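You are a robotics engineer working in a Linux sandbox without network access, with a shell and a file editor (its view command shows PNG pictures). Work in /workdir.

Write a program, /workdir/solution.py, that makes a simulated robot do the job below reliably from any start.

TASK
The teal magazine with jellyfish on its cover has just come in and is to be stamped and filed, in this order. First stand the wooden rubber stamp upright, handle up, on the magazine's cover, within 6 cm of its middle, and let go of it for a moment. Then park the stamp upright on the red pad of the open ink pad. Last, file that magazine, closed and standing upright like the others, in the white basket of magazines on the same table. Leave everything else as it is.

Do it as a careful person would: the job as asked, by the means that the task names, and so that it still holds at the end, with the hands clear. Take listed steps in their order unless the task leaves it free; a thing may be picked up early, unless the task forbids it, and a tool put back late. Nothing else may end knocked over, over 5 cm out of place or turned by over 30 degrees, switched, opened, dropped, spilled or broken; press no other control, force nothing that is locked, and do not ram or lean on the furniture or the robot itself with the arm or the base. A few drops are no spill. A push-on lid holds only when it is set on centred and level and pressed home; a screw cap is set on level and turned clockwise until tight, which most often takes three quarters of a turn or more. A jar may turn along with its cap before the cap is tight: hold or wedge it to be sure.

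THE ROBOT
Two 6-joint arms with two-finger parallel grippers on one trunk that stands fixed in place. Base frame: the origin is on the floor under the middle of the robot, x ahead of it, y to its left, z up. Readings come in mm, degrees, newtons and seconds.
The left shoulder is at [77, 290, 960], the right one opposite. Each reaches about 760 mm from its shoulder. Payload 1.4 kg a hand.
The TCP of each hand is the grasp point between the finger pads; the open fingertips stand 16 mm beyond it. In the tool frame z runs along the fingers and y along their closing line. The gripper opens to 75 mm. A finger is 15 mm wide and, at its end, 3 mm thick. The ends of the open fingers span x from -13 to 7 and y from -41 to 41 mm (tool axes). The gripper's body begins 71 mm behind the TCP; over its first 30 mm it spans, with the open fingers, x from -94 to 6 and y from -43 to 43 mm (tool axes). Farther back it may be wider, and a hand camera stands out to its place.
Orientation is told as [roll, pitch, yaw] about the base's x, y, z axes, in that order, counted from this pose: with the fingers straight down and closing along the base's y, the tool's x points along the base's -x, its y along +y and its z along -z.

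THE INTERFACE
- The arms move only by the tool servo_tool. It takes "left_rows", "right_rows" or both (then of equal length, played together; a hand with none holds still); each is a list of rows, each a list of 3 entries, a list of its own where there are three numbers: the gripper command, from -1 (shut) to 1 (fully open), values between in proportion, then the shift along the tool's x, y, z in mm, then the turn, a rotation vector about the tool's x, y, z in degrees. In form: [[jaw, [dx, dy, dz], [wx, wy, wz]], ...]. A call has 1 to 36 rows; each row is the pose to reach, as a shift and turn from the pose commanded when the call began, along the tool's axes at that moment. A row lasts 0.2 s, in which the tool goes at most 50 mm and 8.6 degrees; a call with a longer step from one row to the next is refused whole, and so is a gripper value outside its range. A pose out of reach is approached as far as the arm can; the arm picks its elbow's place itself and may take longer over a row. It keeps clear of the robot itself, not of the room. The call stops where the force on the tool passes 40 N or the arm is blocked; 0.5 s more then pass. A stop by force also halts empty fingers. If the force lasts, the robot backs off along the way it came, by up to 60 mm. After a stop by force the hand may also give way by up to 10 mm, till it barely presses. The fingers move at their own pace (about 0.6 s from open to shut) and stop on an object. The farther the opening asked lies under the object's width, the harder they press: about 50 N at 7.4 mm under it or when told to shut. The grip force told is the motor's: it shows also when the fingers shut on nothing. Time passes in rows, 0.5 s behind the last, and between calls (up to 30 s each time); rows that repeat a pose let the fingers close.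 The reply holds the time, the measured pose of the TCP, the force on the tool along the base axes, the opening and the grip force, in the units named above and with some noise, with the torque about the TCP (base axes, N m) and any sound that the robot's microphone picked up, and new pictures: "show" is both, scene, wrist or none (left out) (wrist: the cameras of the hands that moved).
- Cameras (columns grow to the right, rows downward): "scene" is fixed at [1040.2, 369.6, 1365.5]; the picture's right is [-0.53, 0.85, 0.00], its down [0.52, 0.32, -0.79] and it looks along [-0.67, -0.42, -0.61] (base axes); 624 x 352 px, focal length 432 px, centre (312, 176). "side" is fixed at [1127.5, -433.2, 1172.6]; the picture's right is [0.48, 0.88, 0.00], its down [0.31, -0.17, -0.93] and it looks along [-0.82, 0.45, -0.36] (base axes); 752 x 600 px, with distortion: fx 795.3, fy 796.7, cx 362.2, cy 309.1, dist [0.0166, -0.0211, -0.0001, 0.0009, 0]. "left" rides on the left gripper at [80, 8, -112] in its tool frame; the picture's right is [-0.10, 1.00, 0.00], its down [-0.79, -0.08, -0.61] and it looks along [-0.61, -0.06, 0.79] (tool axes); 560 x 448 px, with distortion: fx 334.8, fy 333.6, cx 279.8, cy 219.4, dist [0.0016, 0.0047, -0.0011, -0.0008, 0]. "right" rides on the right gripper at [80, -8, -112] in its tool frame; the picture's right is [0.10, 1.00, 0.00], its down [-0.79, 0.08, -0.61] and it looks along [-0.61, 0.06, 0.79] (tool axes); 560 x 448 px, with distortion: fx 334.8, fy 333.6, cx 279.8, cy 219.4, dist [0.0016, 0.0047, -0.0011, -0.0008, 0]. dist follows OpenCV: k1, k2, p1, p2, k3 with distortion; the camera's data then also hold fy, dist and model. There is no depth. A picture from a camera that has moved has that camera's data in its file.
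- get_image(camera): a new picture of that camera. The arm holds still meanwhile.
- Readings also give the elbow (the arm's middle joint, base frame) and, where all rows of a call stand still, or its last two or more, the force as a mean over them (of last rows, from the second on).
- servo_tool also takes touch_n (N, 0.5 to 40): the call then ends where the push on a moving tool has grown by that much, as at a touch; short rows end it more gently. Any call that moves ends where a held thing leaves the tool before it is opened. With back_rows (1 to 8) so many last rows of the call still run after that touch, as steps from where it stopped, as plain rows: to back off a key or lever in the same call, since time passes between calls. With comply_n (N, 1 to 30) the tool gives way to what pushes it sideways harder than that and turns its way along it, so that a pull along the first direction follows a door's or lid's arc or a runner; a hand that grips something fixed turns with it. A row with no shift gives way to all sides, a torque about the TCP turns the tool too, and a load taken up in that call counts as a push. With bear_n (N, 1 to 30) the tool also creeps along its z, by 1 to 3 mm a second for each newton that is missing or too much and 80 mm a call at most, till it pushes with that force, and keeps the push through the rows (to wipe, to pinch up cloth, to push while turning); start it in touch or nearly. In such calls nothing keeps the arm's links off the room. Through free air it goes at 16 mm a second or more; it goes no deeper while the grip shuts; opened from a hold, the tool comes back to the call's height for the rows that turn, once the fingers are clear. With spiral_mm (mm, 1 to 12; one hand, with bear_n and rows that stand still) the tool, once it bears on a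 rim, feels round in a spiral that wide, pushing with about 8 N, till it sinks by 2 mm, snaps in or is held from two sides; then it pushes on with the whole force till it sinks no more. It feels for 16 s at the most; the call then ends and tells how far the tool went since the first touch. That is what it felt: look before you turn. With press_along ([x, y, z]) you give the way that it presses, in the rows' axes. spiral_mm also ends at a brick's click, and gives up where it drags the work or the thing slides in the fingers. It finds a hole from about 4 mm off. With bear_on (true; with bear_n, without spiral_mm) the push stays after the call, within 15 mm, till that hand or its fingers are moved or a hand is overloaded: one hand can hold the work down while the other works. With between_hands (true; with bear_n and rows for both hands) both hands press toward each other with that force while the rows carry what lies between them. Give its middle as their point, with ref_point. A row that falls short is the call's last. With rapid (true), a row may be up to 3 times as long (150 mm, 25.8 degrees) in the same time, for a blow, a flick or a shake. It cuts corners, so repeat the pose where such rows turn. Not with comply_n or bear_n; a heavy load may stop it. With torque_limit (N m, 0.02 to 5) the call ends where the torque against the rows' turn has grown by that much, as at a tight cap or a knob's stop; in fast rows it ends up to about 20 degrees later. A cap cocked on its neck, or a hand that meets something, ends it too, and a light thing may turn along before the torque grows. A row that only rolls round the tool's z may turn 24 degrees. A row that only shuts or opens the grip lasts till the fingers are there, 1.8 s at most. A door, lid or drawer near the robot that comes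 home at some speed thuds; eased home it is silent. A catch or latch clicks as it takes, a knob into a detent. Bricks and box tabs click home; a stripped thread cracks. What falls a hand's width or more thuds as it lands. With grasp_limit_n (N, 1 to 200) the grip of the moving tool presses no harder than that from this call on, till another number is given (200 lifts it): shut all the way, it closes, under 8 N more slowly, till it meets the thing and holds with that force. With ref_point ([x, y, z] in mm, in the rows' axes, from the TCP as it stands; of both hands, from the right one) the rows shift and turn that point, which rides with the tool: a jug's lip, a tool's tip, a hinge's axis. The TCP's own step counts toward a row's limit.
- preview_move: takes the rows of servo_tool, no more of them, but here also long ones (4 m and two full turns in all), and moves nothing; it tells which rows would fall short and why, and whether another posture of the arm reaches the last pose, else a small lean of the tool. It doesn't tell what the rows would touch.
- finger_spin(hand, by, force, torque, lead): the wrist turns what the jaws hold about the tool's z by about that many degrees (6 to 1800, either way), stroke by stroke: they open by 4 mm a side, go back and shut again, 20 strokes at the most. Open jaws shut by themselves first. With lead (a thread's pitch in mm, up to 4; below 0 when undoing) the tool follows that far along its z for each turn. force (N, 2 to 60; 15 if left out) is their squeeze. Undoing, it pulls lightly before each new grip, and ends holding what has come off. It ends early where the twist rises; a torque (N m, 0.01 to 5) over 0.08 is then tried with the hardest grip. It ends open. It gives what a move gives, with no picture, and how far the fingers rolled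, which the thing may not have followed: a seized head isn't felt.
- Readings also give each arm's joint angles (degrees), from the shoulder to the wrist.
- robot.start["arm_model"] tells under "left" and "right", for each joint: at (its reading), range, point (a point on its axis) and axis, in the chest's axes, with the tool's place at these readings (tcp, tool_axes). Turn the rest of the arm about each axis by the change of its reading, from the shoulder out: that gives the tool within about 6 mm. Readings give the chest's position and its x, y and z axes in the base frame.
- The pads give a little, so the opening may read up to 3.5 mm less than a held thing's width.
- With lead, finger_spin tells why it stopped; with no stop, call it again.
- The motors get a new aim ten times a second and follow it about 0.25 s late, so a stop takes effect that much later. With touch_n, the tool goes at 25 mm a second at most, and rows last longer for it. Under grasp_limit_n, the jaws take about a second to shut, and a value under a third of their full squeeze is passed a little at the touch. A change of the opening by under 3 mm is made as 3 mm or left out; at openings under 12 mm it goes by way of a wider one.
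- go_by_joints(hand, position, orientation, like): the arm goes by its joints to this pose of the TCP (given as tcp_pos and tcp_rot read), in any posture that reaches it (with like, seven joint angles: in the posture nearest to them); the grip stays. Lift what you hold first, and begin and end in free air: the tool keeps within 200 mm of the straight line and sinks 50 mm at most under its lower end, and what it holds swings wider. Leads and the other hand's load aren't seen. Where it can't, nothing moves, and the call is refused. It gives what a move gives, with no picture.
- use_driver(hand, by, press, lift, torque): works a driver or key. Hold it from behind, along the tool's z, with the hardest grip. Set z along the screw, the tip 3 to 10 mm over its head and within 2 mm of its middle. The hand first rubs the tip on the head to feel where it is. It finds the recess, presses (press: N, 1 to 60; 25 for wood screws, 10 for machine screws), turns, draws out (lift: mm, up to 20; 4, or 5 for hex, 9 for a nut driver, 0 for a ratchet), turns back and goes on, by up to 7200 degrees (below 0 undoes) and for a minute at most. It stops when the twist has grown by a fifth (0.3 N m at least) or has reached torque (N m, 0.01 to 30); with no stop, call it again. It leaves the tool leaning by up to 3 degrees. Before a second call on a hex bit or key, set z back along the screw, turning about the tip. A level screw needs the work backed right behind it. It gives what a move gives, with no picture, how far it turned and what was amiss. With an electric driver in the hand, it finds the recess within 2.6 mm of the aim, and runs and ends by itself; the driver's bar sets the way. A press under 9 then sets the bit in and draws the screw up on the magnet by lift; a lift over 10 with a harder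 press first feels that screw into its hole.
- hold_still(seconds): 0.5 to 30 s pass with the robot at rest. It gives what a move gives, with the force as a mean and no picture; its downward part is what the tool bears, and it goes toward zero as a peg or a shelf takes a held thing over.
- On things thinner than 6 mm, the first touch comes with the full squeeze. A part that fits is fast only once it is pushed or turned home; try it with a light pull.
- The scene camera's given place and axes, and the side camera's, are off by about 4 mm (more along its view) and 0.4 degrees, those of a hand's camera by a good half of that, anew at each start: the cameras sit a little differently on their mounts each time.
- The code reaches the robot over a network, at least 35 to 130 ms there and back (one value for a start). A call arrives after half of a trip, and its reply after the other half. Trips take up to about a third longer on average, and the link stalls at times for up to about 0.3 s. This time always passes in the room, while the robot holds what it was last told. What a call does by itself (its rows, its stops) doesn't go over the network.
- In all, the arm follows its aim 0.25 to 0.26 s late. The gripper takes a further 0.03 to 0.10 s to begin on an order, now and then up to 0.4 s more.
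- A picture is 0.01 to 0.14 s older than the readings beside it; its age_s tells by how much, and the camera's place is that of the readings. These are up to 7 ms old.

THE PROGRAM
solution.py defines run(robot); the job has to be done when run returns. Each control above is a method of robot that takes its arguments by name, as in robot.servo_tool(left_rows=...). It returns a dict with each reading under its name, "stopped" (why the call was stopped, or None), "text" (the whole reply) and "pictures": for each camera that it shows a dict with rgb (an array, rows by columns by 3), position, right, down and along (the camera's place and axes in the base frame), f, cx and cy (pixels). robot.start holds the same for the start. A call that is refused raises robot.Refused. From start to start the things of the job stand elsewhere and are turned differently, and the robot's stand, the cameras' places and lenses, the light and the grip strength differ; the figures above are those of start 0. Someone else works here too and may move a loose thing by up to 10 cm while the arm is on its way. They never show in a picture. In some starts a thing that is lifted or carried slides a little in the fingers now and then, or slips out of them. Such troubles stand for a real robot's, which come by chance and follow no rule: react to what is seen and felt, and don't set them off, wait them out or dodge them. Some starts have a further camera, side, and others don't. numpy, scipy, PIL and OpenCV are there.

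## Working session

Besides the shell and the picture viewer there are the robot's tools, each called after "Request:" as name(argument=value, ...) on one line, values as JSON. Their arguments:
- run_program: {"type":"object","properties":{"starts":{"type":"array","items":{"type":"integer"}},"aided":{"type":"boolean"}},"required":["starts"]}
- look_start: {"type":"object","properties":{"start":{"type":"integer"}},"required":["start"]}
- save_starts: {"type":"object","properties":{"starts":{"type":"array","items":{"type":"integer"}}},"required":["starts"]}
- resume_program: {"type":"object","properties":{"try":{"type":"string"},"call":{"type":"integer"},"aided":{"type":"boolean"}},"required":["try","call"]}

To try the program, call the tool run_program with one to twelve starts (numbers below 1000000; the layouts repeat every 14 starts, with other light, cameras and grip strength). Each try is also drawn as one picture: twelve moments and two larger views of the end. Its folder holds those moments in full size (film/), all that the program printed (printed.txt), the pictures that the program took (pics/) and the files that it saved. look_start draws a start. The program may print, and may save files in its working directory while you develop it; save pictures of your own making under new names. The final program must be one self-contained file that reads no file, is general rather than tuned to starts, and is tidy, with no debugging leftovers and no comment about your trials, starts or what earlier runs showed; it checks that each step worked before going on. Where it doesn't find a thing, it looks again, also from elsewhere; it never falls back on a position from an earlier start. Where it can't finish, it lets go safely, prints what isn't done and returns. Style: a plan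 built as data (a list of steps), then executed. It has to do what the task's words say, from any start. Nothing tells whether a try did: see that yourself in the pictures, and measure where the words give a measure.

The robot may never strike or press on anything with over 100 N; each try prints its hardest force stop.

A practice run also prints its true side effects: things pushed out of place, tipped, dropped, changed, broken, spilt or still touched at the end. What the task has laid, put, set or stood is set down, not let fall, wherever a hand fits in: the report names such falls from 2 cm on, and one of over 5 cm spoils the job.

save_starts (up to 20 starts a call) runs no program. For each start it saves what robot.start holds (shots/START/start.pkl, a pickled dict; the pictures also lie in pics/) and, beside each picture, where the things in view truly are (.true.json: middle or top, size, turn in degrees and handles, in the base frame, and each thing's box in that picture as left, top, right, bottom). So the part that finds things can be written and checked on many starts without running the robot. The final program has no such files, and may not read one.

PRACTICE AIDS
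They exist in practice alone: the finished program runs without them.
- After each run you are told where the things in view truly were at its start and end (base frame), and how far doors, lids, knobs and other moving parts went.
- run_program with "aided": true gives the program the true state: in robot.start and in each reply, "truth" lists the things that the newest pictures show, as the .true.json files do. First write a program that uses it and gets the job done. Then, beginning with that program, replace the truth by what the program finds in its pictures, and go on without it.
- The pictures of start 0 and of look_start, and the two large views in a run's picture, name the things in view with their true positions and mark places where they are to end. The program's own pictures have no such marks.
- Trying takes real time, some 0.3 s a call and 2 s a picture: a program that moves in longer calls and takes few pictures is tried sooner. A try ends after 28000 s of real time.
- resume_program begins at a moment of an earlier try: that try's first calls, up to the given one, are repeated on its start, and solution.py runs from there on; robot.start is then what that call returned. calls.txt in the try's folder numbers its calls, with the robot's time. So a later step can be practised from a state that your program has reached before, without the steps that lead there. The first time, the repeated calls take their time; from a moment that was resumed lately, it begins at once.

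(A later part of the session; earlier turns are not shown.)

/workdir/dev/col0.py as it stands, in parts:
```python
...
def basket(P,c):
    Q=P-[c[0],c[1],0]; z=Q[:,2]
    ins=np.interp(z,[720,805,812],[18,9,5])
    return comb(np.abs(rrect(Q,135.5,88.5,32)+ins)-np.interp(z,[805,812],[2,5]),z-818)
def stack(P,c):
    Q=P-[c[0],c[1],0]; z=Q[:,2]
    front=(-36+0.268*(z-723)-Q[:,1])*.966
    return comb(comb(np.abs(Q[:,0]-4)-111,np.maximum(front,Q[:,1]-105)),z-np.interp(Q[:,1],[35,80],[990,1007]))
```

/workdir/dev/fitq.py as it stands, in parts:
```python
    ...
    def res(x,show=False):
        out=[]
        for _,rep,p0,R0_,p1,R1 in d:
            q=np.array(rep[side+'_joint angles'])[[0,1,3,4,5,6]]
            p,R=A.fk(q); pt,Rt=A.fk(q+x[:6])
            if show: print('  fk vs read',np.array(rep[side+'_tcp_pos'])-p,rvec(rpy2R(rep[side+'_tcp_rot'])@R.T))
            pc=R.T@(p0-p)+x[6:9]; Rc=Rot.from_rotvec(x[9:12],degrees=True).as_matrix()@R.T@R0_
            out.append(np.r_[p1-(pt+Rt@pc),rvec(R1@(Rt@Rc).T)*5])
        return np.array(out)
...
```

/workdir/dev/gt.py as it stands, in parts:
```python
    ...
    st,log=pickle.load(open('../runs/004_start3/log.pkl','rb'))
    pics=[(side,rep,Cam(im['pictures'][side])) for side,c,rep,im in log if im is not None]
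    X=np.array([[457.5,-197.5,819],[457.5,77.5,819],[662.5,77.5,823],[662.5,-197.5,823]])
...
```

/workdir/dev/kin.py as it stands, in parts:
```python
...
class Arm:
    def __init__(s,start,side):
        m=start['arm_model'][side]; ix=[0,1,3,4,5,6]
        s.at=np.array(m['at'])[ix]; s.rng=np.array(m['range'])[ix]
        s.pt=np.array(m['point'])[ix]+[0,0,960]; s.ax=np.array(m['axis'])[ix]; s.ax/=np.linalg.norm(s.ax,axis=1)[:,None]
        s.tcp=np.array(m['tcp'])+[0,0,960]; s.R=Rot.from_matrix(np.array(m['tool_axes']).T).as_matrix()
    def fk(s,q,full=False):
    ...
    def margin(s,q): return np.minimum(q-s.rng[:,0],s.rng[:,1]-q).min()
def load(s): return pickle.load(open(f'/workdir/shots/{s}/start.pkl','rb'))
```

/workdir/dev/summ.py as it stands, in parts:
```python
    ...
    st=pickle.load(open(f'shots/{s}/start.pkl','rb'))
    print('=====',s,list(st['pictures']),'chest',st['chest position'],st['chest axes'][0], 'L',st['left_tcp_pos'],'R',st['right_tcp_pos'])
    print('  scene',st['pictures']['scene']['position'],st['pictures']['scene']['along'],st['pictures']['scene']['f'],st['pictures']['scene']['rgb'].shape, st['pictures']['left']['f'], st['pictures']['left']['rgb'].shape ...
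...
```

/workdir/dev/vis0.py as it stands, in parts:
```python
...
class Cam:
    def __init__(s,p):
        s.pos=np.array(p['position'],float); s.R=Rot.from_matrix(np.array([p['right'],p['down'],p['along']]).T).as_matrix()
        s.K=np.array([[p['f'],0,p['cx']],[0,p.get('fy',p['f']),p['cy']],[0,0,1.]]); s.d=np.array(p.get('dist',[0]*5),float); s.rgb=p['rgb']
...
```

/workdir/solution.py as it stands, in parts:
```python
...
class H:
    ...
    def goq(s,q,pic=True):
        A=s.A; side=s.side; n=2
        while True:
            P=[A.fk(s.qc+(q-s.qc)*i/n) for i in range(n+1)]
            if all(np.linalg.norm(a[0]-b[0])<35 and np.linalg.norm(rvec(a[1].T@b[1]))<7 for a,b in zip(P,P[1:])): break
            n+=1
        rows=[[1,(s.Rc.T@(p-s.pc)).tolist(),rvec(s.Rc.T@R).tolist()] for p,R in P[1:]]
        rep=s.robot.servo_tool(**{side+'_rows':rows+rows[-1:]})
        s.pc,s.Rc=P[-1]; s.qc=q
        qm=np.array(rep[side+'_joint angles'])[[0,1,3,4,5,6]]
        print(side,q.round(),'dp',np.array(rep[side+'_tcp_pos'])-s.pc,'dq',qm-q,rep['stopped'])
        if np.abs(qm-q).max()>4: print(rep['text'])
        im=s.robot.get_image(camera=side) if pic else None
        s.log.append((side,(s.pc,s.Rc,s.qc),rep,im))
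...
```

View /workdir/view/a.png

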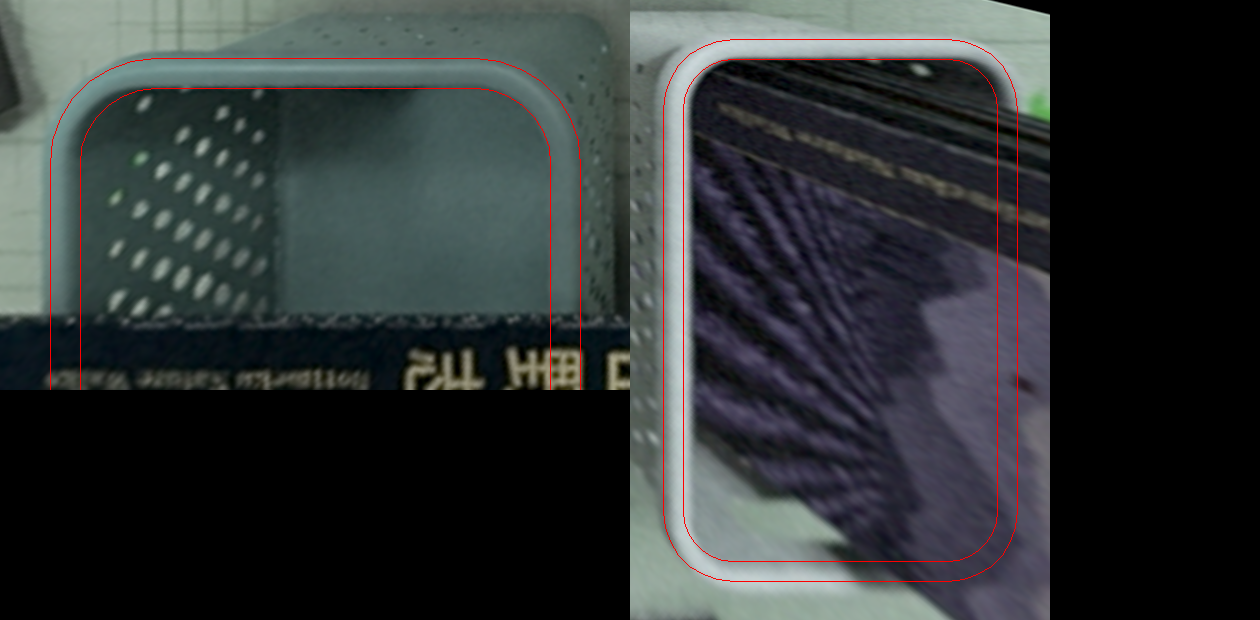

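```bash
cd /workdir/dev
cat > p1_geom.py <<'E'
"""Stamp the jellyfish magazine, park the stamp on the ink pad, file the magazine.

One estimate holds the poses of the things and the errors of the cameras and of
the arms' joints; each picture refines it by fitting the things' outlines.
Grasps and paths are chosen by their clearance in that estimate.  The job is
the list PLAN at the end of the file.  Lengths are in mm, angles in degrees.
"""
import itertools
from collections import namedtuple

import cv2
import numpy as np
from scipy.spatial.transform import Rotation

X, Y, Z = np.eye(3)
DOWN = np.diag([-1.0, 1.0, -1.0])       # the tool's axes at orientation [0, 0, 0]
SIDES = ("left", "right")


class Trouble(Exception):
    """A step can't go on the way it began."""


# ---------------------------------------------------------------- geometry
# Poses are 4 x 4 matrices; the helpers also take stacks of them.

def pose(rotation=np.eye(3), position=(0, 0, 0)):
    rotation, position = np.asarray(rotation, float), np.asarray(position, float)
    out = np.zeros(np.broadcast_shapes(rotation.shape[:-2], position.shape[:-1]) + (4, 4))
    out[..., :3, :3], out[..., :3, 3], out[..., 3, 3] = rotation, position, 1
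    return out


def spin(vector):
    """The rotation matrix of a rotation vector."""
    vector = np.asarray(vector, float)
    flat = Rotation.from_rotvec(vector.reshape(-1, 3), degrees=True).as_matrix()
    return flat.reshape(vector.shape + (3,))


def turn(axis, angle):
    return spin(np.asarray(angle, float)[..., None] * axis)


def turn_of(rotation):
    """The rotation vector of a rotation matrix."""
    flat = Rotation.from_matrix(rotation.reshape(-1, 3, 3)).as_rotvec(degrees=True)
    return flat.reshape(rotation.shape[:-1])


def inverse(a):
    back = np.swapaxes(a[..., :3, :3], -1, -2)
    return pose(back, -(back @ a[..., :3, 3:])[..., 0])


def place(a, points):
    """Points given in the frame a, in the frame that a is given in."""
    return points @ np.swapaxes(a[..., :3, :3], -1, -2) + a[..., None, :3, 3]


def shifted(a, by):
    return pose(a[..., :3, :3], a[..., :3, 3] + by)


def nudged(a, by):
    """The pose shifted by by[:3] and turned about its own origin by by[3:]."""
    return pose(spin(by[..., 3:]) @ a[..., :3, :3], a[..., :3, 3] + by[..., :3])


def between(a, b):
    """The nudge that takes pose a to pose b."""
    rotation = b[..., :3, :3] @ np.swapaxes(a[..., :3, :3], -1, -2)
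    return np.concatenate([b[..., :3, 3] - a[..., :3, 3], turn_of(rotation)], -1)


def norm(v):
    return np.linalg.norm(v, axis=-1)


def unit(v):
    return v / np.maximum(norm(v), 1e-9)[..., None]


def heading(v):
    return np.degrees(np.arctan2(v[..., 1], v[..., 0]))


def lean(a):
    """How far a pose's z axis is from straight up."""
    return np.degrees(np.arccos(np.clip(a[..., 2, 2], -1, 1)))


def wrapped(angle, period=360.0):
    return (angle + period / 2) % period - period / 2


def combinations(*choices):
    """Every combination of the choices, as one array for each of them."""
    return np.array(list(itertools.product(*choices)), float).T


def overlap(a, b):
    """The signed distance to where two shapes at right angles to each other overlap."""
    return np.hypot(np.maximum(a, 0), np.maximum(b, 0)) + np.minimum(np.maximum(a, b), 0)


def to_rectangle(p, half_x, half_y, corner=0.0):
    return overlap(abs(p[..., 0]) - half_x + corner, abs(p[..., 1]) - half_y + corner) - corner


def to_box(p, half_x, half_y, low, high):
    return overlap(to_rectangle(p, half_x, half_y), np.maximum(low - p[..., 2], p[..., 2] - high))


def rectangle(half_x, half_y, z, corner=0.0):
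    """The vertices of a level rectangle, with rounded corners if asked."""
    steps = np.linspace(0, 90, 5) if corner else [45]
    return np.array([[sx * (half_x - corner), sy * (half_y - corner), z]
                     + corner * turn(Z, 90 * k + step) @ X
                     for k, (sx, sy) in enumerate([(1, 1), (-1, 1), (-1, -1), (1, -1)])
                     for step in steps])


def circle(radius, z):
    return turn(Z, np.arange(0, 360, 22.5)) @ (radius * X) + z * Z


# ---------------------------------------------------------------- the robot's build

FULL_OPENING = 75.0
WRIST = np.array([-44.0, 0.0, -166.0])  # where the last two axes meet, in the tool frame


def hand_balls(opening):
    """Balls (x, y, z, radius) that fill the fingers, the body and the camera, in the tool frame."""
    balls, z = [], 13.5
    while z > -62:
        radius = np.interp(-z, [-13.5, 0, 60], [2.5, 3.3, 11.5])
        low = np.interp(-z, [-16, 0, 20, 40, 54], [-10, -19, -37, -62, -94]) + radius
        high = np.interp(-z, [-16, 65], [4.5, 8]) - radius
        for x in np.linspace(low, high, 2 + int((high - low) / (1.5 * radius))):
            balls += [(x, side * (opening / 2 + radius), z, radius) for side in (1, -1)]
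        z -= 1.5 * radius
    balls += [(x, y, -79, 9) for x in np.linspace(-86, -2, 6) for y in np.linspace(-35, 35, 5)]
    balls += [(-44, 0, z, 31) for z in range(-100, -200, -18)] + [(-82, 0, -95, 14)]
    balls += [(x, 0, -122, 7) for x in range(-10, 80, 12)] + [(88, 0, -123, 22)]
    return np.array(balls, float)


def carried(a, balls):
    """Balls given in the frame a, in the base frame."""
    centres = place(a, balls[:, :3])
    return np.concatenate([centres, np.broadcast_to(balls[:, 3:], centres.shape[:-1] + (1,))], -1)


class Linkage:
    """One arm's kinematics.  q is its six joint angles, or a stack of them."""

    def __init__(self, start, side):
        model = start["arm_model"][side]
        self.used = [i for i, axis in enumerate(model["axis"]) if any(axis)]
        chest = pose(np.transpose(start["chest axes"]), start["chest position"])
        self.rest = np.array(model["at"])[self.used]
        self.low, self.high = np.array(model["range"])[self.used].T
        self.points = place(chest, np.array(model["point"])[self.used])
        self.axes = unit(np.array(model["axis"])[self.used] @ chest[:3, :3].T)
        self.tool = chest @ pose(spin(turn_of(np.transpose(model["tool_axes"]))), model["tcp"])

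    def chain(self, q):
        """The tool's pose, and a point on each joint's axis with the axis' direction."""
        frame, points, axes = pose(position=np.zeros(q.shape[:-1] + (3,))), [], []
        for i, (point, axis) in enumerate(zip(self.points, self.axes)):
            points.append(frame[..., :3, :3] @ point + frame[..., :3, 3])
            axes.append(frame[..., :3, :3] @ axis)
            rotation = turn(axis, q[..., i] - self.rest[i])
            frame = frame @ pose(rotation, point - rotation @ point)
        return frame @ self.tool, np.stack(points, -2), np.stack(axes, -2)

    def forward(self, q):
        return self.chain(q)[0]

    def solve(self, target, seed=None):
        """Joint angles for the target poses, and whether they reach them."""
        if seed is None:
            wrist = place(target, WRIST[None])[..., 0, :]
            swing = heading(wrist - self.points[0]) - heading(self.points[3] - self.points[0])
            seed = np.zeros(target.shape[:-2] + (6,)) + [0, 25, 105, 10, 90, 0]
            seed[..., 0] = self.rest[0] + wrapped(swing) * self.axes[0, 2]
        q = np.broadcast_to(seed, target.shape[:-2] + (6,))
        weight = np.array([1, 1, 1, 3.5, 3.5, 3.5])
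        for _ in range(30):
            tool, points, axes = self.chain(q)
            error = between(tool, target) * weight
            if np.all(norm(error) < 0.05):
                break
            swings = np.radians(np.cross(axes, tool[..., None, :3, 3] - points))
            rates = np.concatenate([swings, axes], -1) * weight
            step = np.linalg.solve(rates @ np.swapaxes(rates, -1, -2) + 0.02 * np.eye(6),
                                   rates @ error[..., None])[..., 0]
            step /= np.maximum(1, abs(step).max(-1, keepdims=True) / 20)
            q = np.clip(q + step, self.low, self.high)
        return q, norm(error) < 0.5

    def margin(self, q):
        """How far the joints are from their limits, the elbow from being stretched."""
        room = np.minimum(q - self.low, self.high - q) - [0, 0, 0, 0, 10, 0]
        return np.minimum(room.min(-1), (q[..., 2] - 20) / 2)

    def balls(self, q):
        """Balls that fill the wrist and the forearm (the first 12), then the upper arm."""
        tool, points, axes = self.chain(q)
        shoulder, elbow, pitch = (points[..., i, :] for i in (1, 2, 3))
        wrist = place(tool, WRIST[None])[..., 0, :]
        out = unit(points[..., 4, :] - wrist)
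        parts = [(wrist + out * d, 34) for d in (40, 62)] + [((pitch + wrist) / 2 + out * 45, 25)]
        parts += [(pitch + axes[..., 3, :] * d, 36) for d in (-15, 15)]
        parts += [(pitch + (elbow - pitch) * t, 33) for t in np.linspace(0.15, 1, 7)]
        parts += [(elbow + (shoulder - elbow) * t, 42) for t in np.linspace(0.15, 1, 7)]
        return np.stack([np.concatenate([p, np.full(p.shape[:-1] + (1,), r)], -1)
                         for p, r in parts], -2)

E
cat > p2_things.py <<'E'

# ---------------------------------------------------------------- the things
# The magazine's frame: origin in its middle, spine at -x, head at +y, cover at +z.
# The others' origins are in the middle of their feet; the basket's issues lean toward its +y.

TABLE = 720.0                           # the first guess of the table's height
HALF_WIDTH, HALF_HEIGHT, HALF_THICKNESS = 102.5, 137.5, 2.6
RIM, RIM_X, RIM_Y = 98.0, 135.5, 88.5   # both baskets
BASKET_FLOOR = 3.0
FRONT_FOOT, FRONT_LEAN = -37.0, 15.0    # the cover of the foremost filed issue
PAD_TOP, PAD_X, PAD_Y = 14.0, 48.0, 29.0
STAMP_X, STAMP_Y, STAMP_BLOCK, KNOB, KNOB_RADIUS = 31.0, 16.0, 17.0, 61.0, 15.0


def to_magazine(p):
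    return to_box(p, HALF_WIDTH, HALF_HEIGHT, -HALF_THICKNESS, HALF_THICKNESS)


def to_walls(p):
    """The distance to a basket's tapering walls and its rolled rim."""
    z = p[..., 2]
    inset, half = np.interp(z, [0, 85, 90], [19, 9, 5]), np.interp(z, [85, 90], [2, 5])
    return overlap(abs(to_rectangle(p, RIM_X, RIM_Y, 35) + inset) - half, z - RIM)


def to_issues(p):
    """The distance to the issues that stand in the basket."""
    y, z = p[..., 1], p[..., 2]
    slope = np.radians(FRONT_LEAN)
    front = (FRONT_FOOT - y) * np.cos(slope) + (z - BASKET_FLOOR) * np.sin(slope)
    back = y - 66 - 0.14 * z
    return overlap(overlap(abs(p[..., 0] - 4) - 110, np.maximum(front, back)),
                   z - np.interp(y, [35, 80], [271, 287]))


def to_stamp(p):
    z = p[..., 2]
    radius = np.interp(z, [33, 55, 69, 78], [8, KNOB_RADIUS, KNOB_RADIUS, 8])
    handle = overlap(norm(p[..., :2]) - radius, abs(z - 39) - 39)
    return np.minimum(to_box(p, STAMP_X, STAMP_Y, 0, STAMP_BLOCK), handle)


def stamp_parts():
    block = [rectangle(STAMP_X, STAMP_Y, z, 2.5) for z in (3, STAMP_BLOCK - 0.5)]
    neck = [circle(8, STAMP_BLOCK), circle(7, 33)]
    knob = [circle(r, z) for z, r in ((33, 7), (45, 10.7), (55, 14.1), (62, 15), (69, 13.5), (75, 8), (78, 1))]
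    return [np.vstack(part) for part in (block, neck, knob)]


def stamp_balls():
    block = [(x, y, 6, 6) for x in np.linspace(-26, 26, 6) for y in (-11, 0, 11)]
    return np.array(block + [(0, 0, 22, 9), (0, 0, 38, 9), (0, 0, KNOB, KNOB_RADIUS + 1)], float)


def magazine_balls():
    x, y = combinations(np.linspace(-100, 100, 11), np.linspace(-135, 135, 15))
    return np.stack([x, y, 0 * x, 0 * x + HALF_THICKNESS], -1)


# parts: convex pieces whose outline is sought; tube: that outline is a line this thick, not
# an edge; spacing: of the points along it; height: of the origin over the table; solid: the
# distance to it; balls: its shape when it is carried.
Shape = namedtuple("Shape", "parts tube spacing height solid balls")
RIM_LINE = [rectangle(RIM_X - 5, RIM_Y - 5, RIM - 5, 30)]
SHAPES = {
    "magazine": Shape([np.vstack([rectangle(HALF_WIDTH, HALF_HEIGHT, z)
                                  for z in (-HALF_THICKNESS, HALF_THICKNESS)])],
                      0, 8, RIM + HALF_THICKNESS, to_magazine, magazine_balls()),
    "basket": Shape(RIM_LINE, 10, 10, 0, lambda p: np.minimum(to_walls(p), to_issues(p)), None),
    "tray": Shape(RIM_LINE, 10, 8, 0, to_walls, None),
    "pad": Shape([rectangle(PAD_X, PAD_Y, PAD_TOP, 3)], 0, 5, 0,
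                 lambda p: to_box(p, PAD_X + 7, PAD_Y + 7, 0, PAD_TOP), None),
    "stamp": Shape(stamp_parts(), 0, 3, 0, to_stamp, stamp_balls()),
}

E
cat > p3_vision.py <<'E'

# ---------------------------------------------------------------- pictures

class View:
    """A picture with its camera's data, and for each thing a map of how much a pixel looks like it."""

    def __init__(self, camera, picture, casts):
        self.camera = camera
        axes = np.transpose([picture["right"], picture["down"], picture["along"]])
        self.told = pose(spin(turn_of(axes)), picture["position"])
        self.focal = np.array([picture["f"], picture.get("fy", picture["f"])])
        self.centre = np.array([picture["cx"], picture["cy"]])
        self.lens = picture.get("dist", np.zeros(5))
        self.size = np.array(picture["rgb"].shape[1::-1])
        logs = np.log(cv2.GaussianBlur(picture["rgb"].astype(np.float32), (0, 0), 0.7) + 10)
        cast = casts.setdefault(camera, np.median((logs - logs[..., 1:2]).reshape(-1, 3), 0))
        r, g, b = np.moveaxis(logs - cast, -1, 0)
        self.bright, self.teal = g, b - r
        self.maps = {
            "magazine": np.clip(b - r, -0.1, 0.7) - 0.6 * r,
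            "basket": 1.5 * b,
            "tray": 1.5 * b + 1.5 * np.clip(b - r, -0.1, 0.4),
            "pad": np.clip((r - g - 0.8 * abs(g - b) - 0.1) / 0.55, 0, 1),
            "stamp": np.clip(np.minimum(r - g - 0.05, g - b) / 0.3, 0, 1),
        }

    def pixels(self, points):
        """Where points in the camera's frame are seen."""
        flat = points[..., :2] / np.maximum(points[..., 2:], 1)
        x, y = np.moveaxis(np.clip(flat, -2, 2), -1, 0)
        k1, k2, p1, p2, k3 = self.lens
        r2 = np.minimum(x * x + y * y, 2)
        radial = 1 + r2 * (k1 + r2 * (k2 + r2 * k3))
        bent = np.stack([2 * p1 * x * y + p2 * (r2 + 2 * x * x),
                         2 * p2 * x * y + p1 * (r2 + 2 * y * y)], -1)
        return (flat * radial[..., None] + bent) * self.focal + self.centre

    def holds(self, pixels, border=3):
        return np.all((pixels > border) & (pixels < self.size - 1 - border), -1)


def sample(image, pixels):
    """An image's values at pixels given as an array of any shape."""
    flat = pixels.reshape(-1, 2).astype(np.float32)
    rows = np.pad(flat, ((0, -len(flat) % 1024), (0, 0))).reshape(-1, 1024, 2)
    values = cv2.remap(image, rows, None, cv2.INTER_LINEAR, borderMode=cv2.BORDER_REPLICATE)
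    return values.ravel()[:len(flat)].reshape(pixels.shape[:-1])


def contrast(image, pixels, reach, is_tube):
    """How much an image falls outward across an outline, or to both sides of a tube."""
    inner, outer = sample(image, pixels - reach), sample(image, pixels + reach)
    if not is_tube:
        return inner - outer
    return sample(image, pixels) - (inner + outer) / 2 - 0.3 * abs(inner - outer)


def outline(shape, view, seen_from):
    """Points along a shape's silhouette, in its own frame, and their outward normals in the picture."""
    hulls, points, normals = [], [], []
    for part in shape.parts:
        ahead = place(seen_from, part)
        eye = inverse(seen_from)[:3, 3]
        axis = unit(part.mean(0) - eye)
        across = unit(np.cross(axis, [0.36, 0.48, 0.8]))
        rays = (part - eye) / np.maximum((part - eye) @ axis, 1)[:, None]
        flat = rays @ np.transpose([across, np.cross(axis, across)])
        corners = part[cv2.convexHull(flat.astype(np.float32), returnPoints=False)[:, 0]]
        corners = np.vstack([corners, corners[:1]])
        along = np.r_[0, np.cumsum(norm(np.diff(corners, axis=0)))]
        marks = np.arange(shape.spacing / 2, along[-1], shape.spacing)
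        here, onward = (np.transpose([np.interp(at, along, c) for c in corners.T])
                        for at in (marks, marks + 0.5))
        pixels = view.pixels(place(seen_from, here))
        normal = unit((view.pixels(place(seen_from, onward)) - pixels) @ [[0, -1], [1, 0]])
        inward = view.pixels(place(seen_from, here + 0.01 * (part.mean(0) - here))) - pixels
        hulls.append(cv2.convexHull(view.pixels(ahead).astype(np.float32)))
        points.append(here)
        normals.append(normal * -np.sign(np.sum(normal * inward, -1, keepdims=True)))
    for i, here in enumerate(points):
        pixels = view.pixels(place(seen_from, here))
        free = [all(cv2.pointPolygonTest(hull, tuple(pixel), True) < -1
                    for hull in hulls[:i] + hulls[i + 1:]) for pixel in pixels]
        points[i], normals[i] = here[free], normals[i][free]
    return np.vstack(points), np.vstack(normals)


# ---------------------------------------------------------------- the estimate

def spread(shift, angle):
    return np.array([shift] * 3 + [angle] * 3, float)


def level_spread(shift, angle):
    """The uncertainty of a thing that lies flat on its support."""
    return np.array([shift, shift, 0.4, 0.1, 0.1, angle])


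Marks = namedtuple("Marks", "name points normals scale")     # scale: pixels per mm


class World:
    """A Kalman filter over the things' poses and the errors of cameras and joints.

    Each block of its state is a small correction: to a thing's anchor (a pose over the
    table, or in the hand that holds it), to a camera's place, to an arm's joint readings,
    and ("play") to a hand's pose in its present posture.
    """

    PLAY = spread(2.5, 0.35)

    def __init__(self, start):
        self.links = {side: Linkage(start, side) for side in SIDES}
        self.fixed = [camera for camera in start["pictures"] if camera not in SIDES]
        priors = {"table": np.array([6.0])}
        priors.update({name: np.zeros(6) for name in SHAPES})
        priors.update({camera: spread(4, 0.4) for camera in self.fixed})
        for side in SIDES:
            priors.update({side + " mount": spread(2.5, 0.3), side + " joints": spread(3, 3),
                           side + " play": self.PLAY})
        ends = np.cumsum([len(prior) for prior in priors.values()])
        self.block = {key: slice(end - len(priors[key]), end) for key, end in zip(priors, ends)}
        self.state = np.zeros(ends[-1])
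        self.cov = np.diag(np.concatenate(list(priors.values())) ** 2)
        self.anchor, self.holder, self.casts = {}, {}, {}
        self.q, self.told, self.opening = {}, {}, {}
        self.random = np.random.default_rng(0)
        self.take_readings(start)
        self.mount = {side: inverse(self.told[side]) @ self.view(side, start).told for side in SIDES}
        for side in SIDES:
            self.expect_small_shifts(side)

    # -- the robot

    def take_readings(self, reply):
        for side in SIDES:
            if side + "_tcp_pos" not in reply:
                continue
            turned = Rotation.from_euler("xyz", reply[side + "_tcp_rot"], degrees=True).as_matrix()
            told = pose(turned @ DOWN, reply[side + "_tcp_pos"])
            if side in self.told:
                moved = norm(between(self.told[side], told) * [1, 1, 1, 4, 4, 4])
                self.fade(side + " play", np.exp(-moved / 200), self.PLAY)
            self.told[side], self.opening[side] = told, reply[side + "_width"]
            self.q[side] = np.array(reply[side + "_joint angles"])[self.links[side].used]

    def expect_small_shifts(self, side):
        """The joints' errors turn the hand by degrees but shift it by millimetres only."""
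        rates = self.rates(lambda state: self.hand(side, state)[..., :3, 3])
        gain = self.cov @ rates.T @ np.linalg.inv(rates @ self.cov @ rates.T + 10 ** 2 * np.eye(3))
        self.cov = self.cov - gain @ rates @ self.cov

    def part(self, key, state=None):
        return (self.state if state is None else state)[..., self.block[key]]

    def hand(self, side, state=None):
        """The true pose of a hand."""
        links, q = self.links[side], self.q[side]
        error = links.forward(q + self.part(side + " joints", state)) @ inverse(links.forward(q))
        return nudged(error @ self.told[side], self.part(side + " play", state))

    def arm_balls(self, side):
        joints = self.q[side] + self.part(side + " joints")
        return np.vstack([carried(self.hand(side), hand_balls(self.opening[side])),
                          self.links[side].balls(joints)])

    def view(self, camera, reply):
        return View(camera, reply["pictures"][camera], self.casts)

    def eye(self, view, state=None):
        """The true pose of a picture's camera."""
        side = view.camera
        if side not in SIDES:
            return nudged(view.told, self.part(side, state))
        return self.hand(side, state) @ nudged(self.mount[side], self.part(side + " mount", state))

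    # -- the things

    def table(self, state=None):
        return TABLE + self.part("table", state)

    def at(self, name, state=None):
        """The pose of a thing."""
        own = nudged(self.anchor[name], self.part(name, state))
        if name in self.holder:
            return self.hand(self.holder[name], state) @ own
        return shifted(own, self.table(state) * Z)

    def put(self, name, where, uncertainty, holder=None):
        """Start a thing's estimate anew, at rest or in a hand."""
        self.holder.pop(name, None)
        if holder:
            self.holder[name] = holder
        self.anchor[name] = (inverse(self.hand(holder)) @ where if holder
                             else shifted(where, -self.table() * Z))
        self.fade(name, 0, uncertainty)

    def forget(self, name):
        self.anchor.pop(name, None)
        self.holder.pop(name, None)

    def fade(self, key, kept, uncertainty):
        """Keep only a share of what is known about a block; the rest is uncertain again."""
        block = self.block[key]
        self.state[block] *= kept
        self.cov[block] *= kept
        self.cov[:, block] *= kept
        self.loosen(key, np.sqrt(1 - kept ** 2) * uncertainty)

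    def loosen(self, key, uncertainty):
        self.cov[self.block[key], self.block[key]] += np.diag(uncertainty ** 2)

    def distance(self, points, without=()):
        """The distance from points to the nearest of the known things."""
        out = np.full(points.shape[:-1], 1e3)
        for name in self.anchor:
            if name not in without:
                out = np.minimum(out, SHAPES[name].solid(place(inverse(self.at(name)), points)))
        return out

    def saved(self):
        return self.state.copy(), self.cov.copy(), dict(self.anchor), dict(self.holder)

    def restore(self, saved):
        self.state, self.cov, self.anchor, self.holder = (item.copy() for item in saved)

    # -- fitting pictures

    def rates(self, function):
        """The derivative of a function of the state; its last axis runs along the state."""
        values = function(self.state + np.vstack([np.zeros(len(self.state)), 0.05 * np.eye(len(self.state))]))
        return np.moveaxis(values[1:] - values[0], 0, -1) / 0.05

    def project(self, view, name, points, state=None):
        return view.pixels(place(inverse(self.eye(view, state)) @ self.at(name, state), points))

    def in_sight(self, view, name, points):
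        """Which of a thing's points (in the base frame) no arm and no other thing hides."""
        eye = self.eye(view)[:3, 3]
        length, ray = norm(points - eye), unit(points - eye)
        balls = np.vstack([self.arm_balls(side) for side in SIDES])
        balls = balls[norm(balls[:, :3] - eye) > balls[:, 3] + 25]
        along = ray @ (balls[:, :3] - eye).T
        aside = np.sqrt(np.maximum(norm(balls[:, :3] - eye) ** 2 - along ** 2, 0))
        hidden = np.any((along > 0) & (along < length[:, None] + 3) & (aside < balls[:, 3] + 3), 1)
        gone, nearest = np.full(len(points), 6.0), np.full(len(points), 1e3)
        for _ in range(30):
            probes = points - ray * gone[:, None]
            room = self.distance(probes, [name])
            if name == "basket":
                room = np.minimum(room, to_issues(place(inverse(self.at(name)), probes)))
            nearest = np.minimum(nearest, room - np.minimum(0.05 * gone, 3))
            gone = np.minimum(gone + np.maximum(room, 3), length)
        return ~hidden & (nearest > 0)

    def marks(self, view, name):
        """The part of a thing's outline that should show in a picture."""
        seen_from = inverse(self.eye(view)) @ self.at(name)
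        points, normals = outline(SHAPES[name], view, seen_from)
        ahead = place(seen_from, points)
        keep = (ahead[:, 2] > 40) & view.holds(view.pixels(ahead))
        keep &= self.in_sight(view, name, place(self.at(name), points))
        return Marks(name, points[keep], normals[keep], view.focal[0] / ahead[keep, 2])

    def coarse_score(self, view, marks, pixels, blur):
        """How well each of several placings of an outline meets a blurred picture."""
        tube = SHAPES[marks.name].tube
        image = cv2.GaussianBlur(view.maps[marks.name], (0, 0), blur)
        reach = marks.normals * np.hypot(0.8 * tube * marks.scale, 1.7 * blur)[..., None]
        return np.clip(contrast(image, pixels, reach, tube), -0.1, 0.3 if tube else 0.6)

    def search(self, view, names):
        """Move the state, within its uncertainty, to where the outlines meet the picture best."""
        marks = [self.marks(view, name) for name in names]
        pixels = [self.project(view, m.name, m.points) for m in marks]
        rates = [self.rates(lambda s, m=m: self.project(view, m.name, m.points, s)) for m in marks]
        values, vectors = np.linalg.eigh(self.cov)
        root = vectors * np.sqrt(np.maximum(values, 0))
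        moves = np.vstack(rates).reshape(-1, len(root)) @ root
        if not len(moves):
            return
        _, sizes, ways = np.linalg.svd(moves / np.sqrt(len(moves) / 2), full_matrices=False)
        if sizes[0] < 1.5:
            return
        basis = root @ ways[sizes > 0.7].T
        tries, width = self.random.normal(size=(2500, basis.shape[1])), 1.0
        tries[0] = 0
        for blur in np.geomspace(np.clip(sizes[0] / 4, 1, 5), 1, 5):
            score = -0.15 * np.sum(tries ** 2, 1)
            for m, where, rate in zip(marks, pixels, rates):
                moved = where + np.moveaxis(rate @ basis @ tries.T, -1, 0)
                score += np.sum(self.coarse_score(view, m, moved, blur) * view.holds(moved), 1)
            best, width = tries[np.argsort(-score)[:25]], width * 0.42
            tries = np.vstack([best, np.repeat(best, 40, 0)
                               + width * self.random.normal(size=(1000, basis.shape[1]))])
        self.state = self.state + basis @ best[0]

    def edges(self, view, marks, span):
        """For each mark, how far outward its edge lies (pixels), and whether there is one."""
        tube = SHAPES[marks.name].tube
        pixels = self.project(view, marks.name, marks.points)
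        steps = np.linspace(-1, 1, 25) * (span * np.maximum(1, marks.scale / 1.5))[:, None]
        reach = marks.normals * np.maximum(1.5, (0.8 * tube or 1.0) * marks.scale)[:, None]
        strength = np.mean([contrast(view.maps[marks.name],
                                     (pixels + aside * marks.normals[:, ::-1] * [1, -1])[:, None]
                                     + steps[..., None] * marks.normals[:, None], reach[:, None], tube)
                            for aside in (-1.5, 0, 1.5)], 0)
        rows, peak = np.arange(len(pixels)), np.argmax(strength, 1)
        inner = np.clip(peak, 1, 23)
        a, b, c = (strength[rows, inner + k] for k in (-1, 0, 1))
        finer = np.clip((a - c) / np.minimum(2 * (a - 2 * b + c), -1e-6), -1, 1)
        offset = steps[rows, inner] + finer * (steps[:, 1] - steps[:, 0])
        return offset, (peak == inner) & (b > (0.07 if tube else 0.15))

    def fit(self, view, names):
        """Update the estimate with a picture.  Gives, for each thing, how many of its marks
        should show and what share of them was met."""
        prior, shares = self.state, {}
        self.search(view, names)
        for span in (6, 5, 4, 3, 3, 3):
            rows, misses = [np.zeros((0, len(prior)))], [np.zeros(0)]
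            for name in names:
                marks = self.marks(view, name)
                if not len(marks.points):
                    shares[name] = (0, 0.0)
                    continue
                offset, found = self.edges(view, marks, span)
                noise = np.hypot(0.5, (1.2 if SHAPES[name].tube else 0.5) * marks.scale)
                shares[name] = (len(found), np.mean(found & (abs(offset) < 2.2 * noise)))
                weight = found / (2.5 * noise) / np.sqrt(1 + (offset / (noise * span / 3)) ** 2)
                rates = self.rates(lambda s: self.project(view, name, marks.points, s))
                rates = np.einsum("mi,mik->mk", marks.normals, rates)
                rows.append(rates * weight[:, None])
                misses.append((offset + rates @ (self.state - prior)) * weight)
            rows, misses = np.vstack(rows), np.concatenate(misses)
            cov = np.linalg.solve(np.eye(len(prior)) + self.cov @ rows.T @ rows, self.cov)
            self.state = prior + cov @ rows.T @ misses
        self.cov = (cov + cov.T) / 2
        return shares

    def observe(self, view, names=None):
        """Use a picture for the things that are where they were.  Gives the names of those
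        that were seen, and of those that should have been but were not."""
        names = [name for name in names or SHAPES if name in self.anchor]
        before, missing = self.saved(), []
        while names:
            shares = self.fit(view, names)
            worst = min(names, key=lambda name: shares[name][1] - ENOUGH[name] if shares[name][0] else 1)
            count, share = shares[worst]
            if not count or share >= ENOUGH[worst]:
                return [name for name in names if shares[name][0] >= FEWEST], missing
            missing += [worst] * (count >= FEWEST)
            names.remove(worst)
            self.restore(before)
        return [], missing

    def guesses(self, view, name):
        """The likeliest few poses of a thing at rest anywhere on the table."""
        shape, seen_from = SHAPES[name], inverse(self.eye(view))
        step, twist = (7, 15) if name in ("pad", "stamp") else (12, 7.5)
        x, y = combinations(np.arange(220, 800, step), np.arange(-640, 640, step))
        spots = np.stack([x, y, 0 * x + self.table() + shape.height], -1)
        middle = place(seen_from, spots + shape.parts[-1].mean(0))
        pixels = view.pixels(middle)
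        keep = (middle[:, 2] > 60) & view.holds(pixels, -40)
        if name == "tray":
            keep &= norm((spots - self.at("magazine")[:3, 3])[:, :2]) < 130
        elif name != "basket":
            colour = view.teal if name == "magazine" else view.maps[name]
            keep &= sample(cv2.dilate(cv2.blur(colour, (3, 3)), np.ones((9, 9))), pixels) > 0.45
        spots, scored = spots[keep], []
        for yaw in np.arange(-90, 90, twist) if len(spots) else []:
            poses = pose(turn(Z, yaw), spots)
            points, tangent = self.ring(view, name, poses[len(poses) // 2])
            ahead = place(seen_from @ poses, points)
            pixels = view.pixels(ahead)
            normals = unit((view.pixels(place(seen_from @ poses, points + tangent)) - pixels) @ [[0, -1], [1, 0]])
            marks = Marks(name, points, normals, view.focal[0] / np.maximum(ahead[..., 2], 60))
            blur = max(1, 0.3 * step * np.median(marks.scale))
            score = self.coarse_score(view, marks, pixels, blur) * view.holds(pixels)
            if name == "tray":
                score *= to_rectangle(place(inverse(self.at("magazine")) @ poses, points), HALF_WIDTH, HALF_HEIGHT) > 8
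            score = score.mean(1)
            scored += [(score[i], poses[i]) for i in np.argsort(-score)[:4]]
        out = []
        for _, guess in sorted(scored, key=lambda pair: -pair[0]):
            if len(out) < 4 and all(norm(between(guess, other)) > 2.5 * twist + step for other in out):
                out.append(guess)
        return out

    def ring(self, view, name, where):
        """At most 50 points of a thing's outline, each with its direction in the thing's frame."""
        seen_from = inverse(self.eye(view)) @ where
        points, normals = outline(SHAPES[name], view, seen_from)
        pick = np.unique(np.linspace(0, len(points) - 1, 50).astype(int))
        points, normals = points[pick], normals[pick]
        ahead = place(seen_from, points)
        slopes = np.stack([view.pixels(ahead + seen_from[:3, i]) - view.pixels(ahead) for i in range(3)], -1)
        if name != "stamp":
            slopes[..., 2] = 0
        return points, unit((np.linalg.pinv(slopes) @ (normals @ [[0, 1], [-1, 0]])[..., None])[..., 0])

    def find(self, view, name):
        """Seek a thing at rest all over a picture; True if it was found."""
        before, best = self.saved(), (0, None)
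        for guess in self.guesses(view, name):
            self.put(name, guess, level_spread(10, 8))
            self.orient(view, name)
            count, share = self.fit(view, [name])[name]
            if count >= 2 * FEWEST and share >= ENOUGH[name] and count * share ** 2 > best[0]:
                best = (count * share ** 2, self.saved())
            self.restore(before)
        self.restore(best[1] or before)
        return best[1] is not None

    def orient(self, view, name):
        """Settle which way round the magazine or the basket is."""
        def mean(image, xs, ys, zs):
            points = combinations(np.linspace(*xs, 8), np.linspace(*ys, 8), zs).T
            pixels = [self.project(view, name, points * flip) for flip in ([1, 1, 1], [-1, -1, 1])]
            shown = view.holds(pixels[0]) & view.holds(pixels[1])
            return np.sum((sample(image, pixels[0]) - sample(image, pixels[1])) * shown) / len(points)

        if name == "magazine":      # teal toward its head, with a yellow title beside the spine
            right = mean(view.teal, (-50, 50), (70, 130), [0]) - mean(view.teal, (-95, -70), (40, 120), [0])
        elif name == "basket":      # dark where the issues stand
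            right = -mean(view.bright, (-90, 90), (30, 70), [110, 160, 210])
        else:
            return
        if right < 0:
            self.anchor[name] = self.anchor[name] @ pose(turn(Z, 180))


FEWEST = 12                             # marks that must show for a thing to count as in view
ENOUGH = {"magazine": 0.6, "basket": 0.55, "tray": 0.4, "pad": 0.6, "stamp": 0.6}

E
cat > build.sh <<'E'
cd /workdir/dev; cat p[0-9]_*.py > core.py
E
cat > dv.py <<'E'
# dev helpers
import pickle,json,glob,time,sys
from core import *
np.set_printoptions(precision=1,suppress=True,linewidth=170)
def load(s): return pickle.load(open(f'/workdir/shots/{s}/start.pkl','rb'))
def truth(s):
    T={}
    for f in glob.glob(f'/workdir/shots/{s}/pics/*.true.json'):
        for t in json.load(open(f))['things']:
            if t['name']=='rubber stamp': T['stamp']=(*t['centre'][:2],720,t['yaw'])
            if t['name']=='ink pad' and 'top' in t: T['pad']=(*t['top'][:2],720,t['yaw'])
            if t['name']=='magazine' and t['tilt']==0: T['magazine']=(*t['centre'][:2],820.6,0)
    c=T['magazine']; T['tray']=(c[0]-50,c[1],720,0); T['basket']=(c[0]-80,c[1]+310,720,0)
    return T
COL=dict(magazine=(0,255,255),basket=(255,0,255),tray=(0,255,0),pad=(255,255,0),stamp=(255,0,0))
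def overlay(w,view,rgb,k=1):
    I=np.ascontiguousarray((255*(rgb[:,:,::-1]/255.)**0.65).astype(np.uint8))
    if k!=1: I=cv2.resize(I,None,fx=k,fy=k,interpolation=cv2.INTER_CUBIC)
    for n in w.anchor:
        m=w.marks(view,n)
        if not len(m.points): continue
        off,found=w.edges(view,m,3)
        for p,f in zip(w.project(view,n,m.points),found):
            cv2.circle(I,tuple(np.round((p*k+(k-1)/2)*16).astype(int).tolist()),16,COL[n] if f else (0,0,255),-1,cv2.LINE_AA,4)
    return I
def sheet(ims,n,path='/workdir/view/a.png',k=1):
    h=max(i.shape[0] for i in ims); w=max(i.shape[1] for i in ims)
    ims=[cv2.copyMakeBorder(i,0,h-i.shape[0],0,w-i.shape[1],0) for i in ims]
    while len(ims)%n: ims.append(np.zeros_like(ims[0]))
    I=np.vstack([np.hstack(ims[i:i+n]) for i in range(0,len(ims),n)])
    cv2.imwrite(path,I if k==1 else cv2.resize(I,None,fx=k,fy=k,interpolation=cv2.INTER_AREA))
def errs(w,T):
    out=[]
    for n in SHAPES:
        if n not in w.anchor: out.append(f'{n[:3]} ---------------'); continue
        a=w.at(n); d=a[:3,3]-T[n][:3]; y=wrapped(heading(a[:3,0])-T[n][3],360 if n in('magazine','basket') else 180)
        out.append(f'{n[:3]} {d[0]:4.0f}{d[1]:4.0f}{d[2]:3.0f}{y:5.1f}')
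    return '|'.join(out)
E
cat > t3.py <<'E'
from dv import *
ims=[]
for s in map(int,sys.argv[1:]):
    st=load(s); T=truth(s); t0=time.time(); w=World(st); v=w.view('scene',st)
    for n in SHAPES:
        if n=='tray' and 'magazine' not in w.anchor: continue
        w.find(v,n)
    sv=w.saved(); sh=w.fit(v,list(w.anchor)); w.restore(sv)
    print(f'{s:6d}',errs(w,T),' '.join(f'{c}/{x:.2f}' for c,x in sh.values()),f'{time.time()-t0:.0f}s',flush=True)
    ims.append(overlay(w,v,st['pictures']['scene']['rgb']))
sheet(ims[:6],2)
E
sh build.sh; export OPENBLAS_NUM_THREADS=1; python3 t3.py 0 1 2 3 4 5 6 7 8 9 10 11 12 13
```

```text
     0 mag  -16 -12 -2 -0.1|bas  -13  -8 -2  0.3|tra    9 -84 -2 -0.1|pad  -22 -23 -2 -0.9|sta  -21  -6 -2 -3.3 121/0.86 49/0.84 71/0.65 33/0.91 60/0.75 4s
     1 mag   -5   1 -2  0.2|bas   -6   0 -2180.0|tra  -52  44 -2 86.4|pad ---------------|sta   -7  -0 -2 12.5 121/0.66 46/0.78 61/0.62 47/0.87 4s
     2 mag   -9  -6 -5  0.2|bas   -7  -1 -5-180.0|tra  -15  -6 -5 -1.0|pad ---------------|sta   -9  -5 -5 22.0 121/0.73 51/0.76 36/0.92 73/0.77 4s
     3 mag   -1   4  2 -0.3|bas -206 236  2179.6|tra   18 -60  2 -0.3|pad ---------------|sta --------------- 121/0.84 55/0.73 56/0.70 4s
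     4 mag   -5  -8 -2  0.2|bas   -6  -6 -2 -0.1|tra   36 -71 -2  0.2|pad ---------------|sta   -8  -9 -2-11.0 121/0.88 49/0.90 74/0.54 78/0.64 4s
     5 mag   -6  15 -7  0.3|bas  -11  17 -7-179.8|tra   -9  12 -7 -0.3|pad ---------------|sta   -9  14 -7  9.4 121/1.00 43/1.00 37/1.00 35/1.00 4s
     6 mag ---------------|bas   -7  -1  3  0.9|tra ---------------|pad ---------------|sta --------------- 49/0.94 3s
     7 mag ---------------|bas    2  -3  0-180.0|tra ---------------|pad ---------------|sta --------------- 47/0.79 3s
     8 mag  -20   7 -0 -0.1|bas  -17  13 -0179.9|tra  -36  67 -0  3.3|pad ---------------|sta  -24   8 -0 -8.3 121/0.83 53/0.72 54/0.67 43/0.98 4s
     9 mag   -5   5 -4  0.2|bas   -8   8 -4-179.6|tra  -15   7 -4  1.5|pad ---------------|sta   -7   4 -4 -8.7 121/0.68 48/0.75 38/0.97 49/0.71 4s
    10 mag   13  -2 -4  0.1|bas   -9   2 -4-179.9|tra  -13  -1 -4 -0.3|pad ---------------|sta   -7  -2 -4 -2.8 121/0.60 51/0.73 41/0.85 47/0.79 4s
    11 mag   -3  -6 -4  0.4|bas   -4  -3 -4-179.8|tra  -53  37 -4 86.0|pad ---------------|sta   -3  -7 -4-31.0 121/0.81 67/0.60 63/0.59 25/1.00 4s
    12 mag  -29   7 -6  0.1|bas  -28  13 -6179.7|tra  -77 -20 -6-79.5|pad ---------------|sta -177 458 -6-51.2 121/0.74 54/0.74 60/0.52 25/0.60 4s
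    13 mag   -6   3 -3 -0.4|bas -148 265 -3179.3|tra   78 -11 -3 88.1|pad ---------------|sta   -4   5 -3  8.5 121/0.75 35/0.77 50/0.72 61/0.82 4s
```

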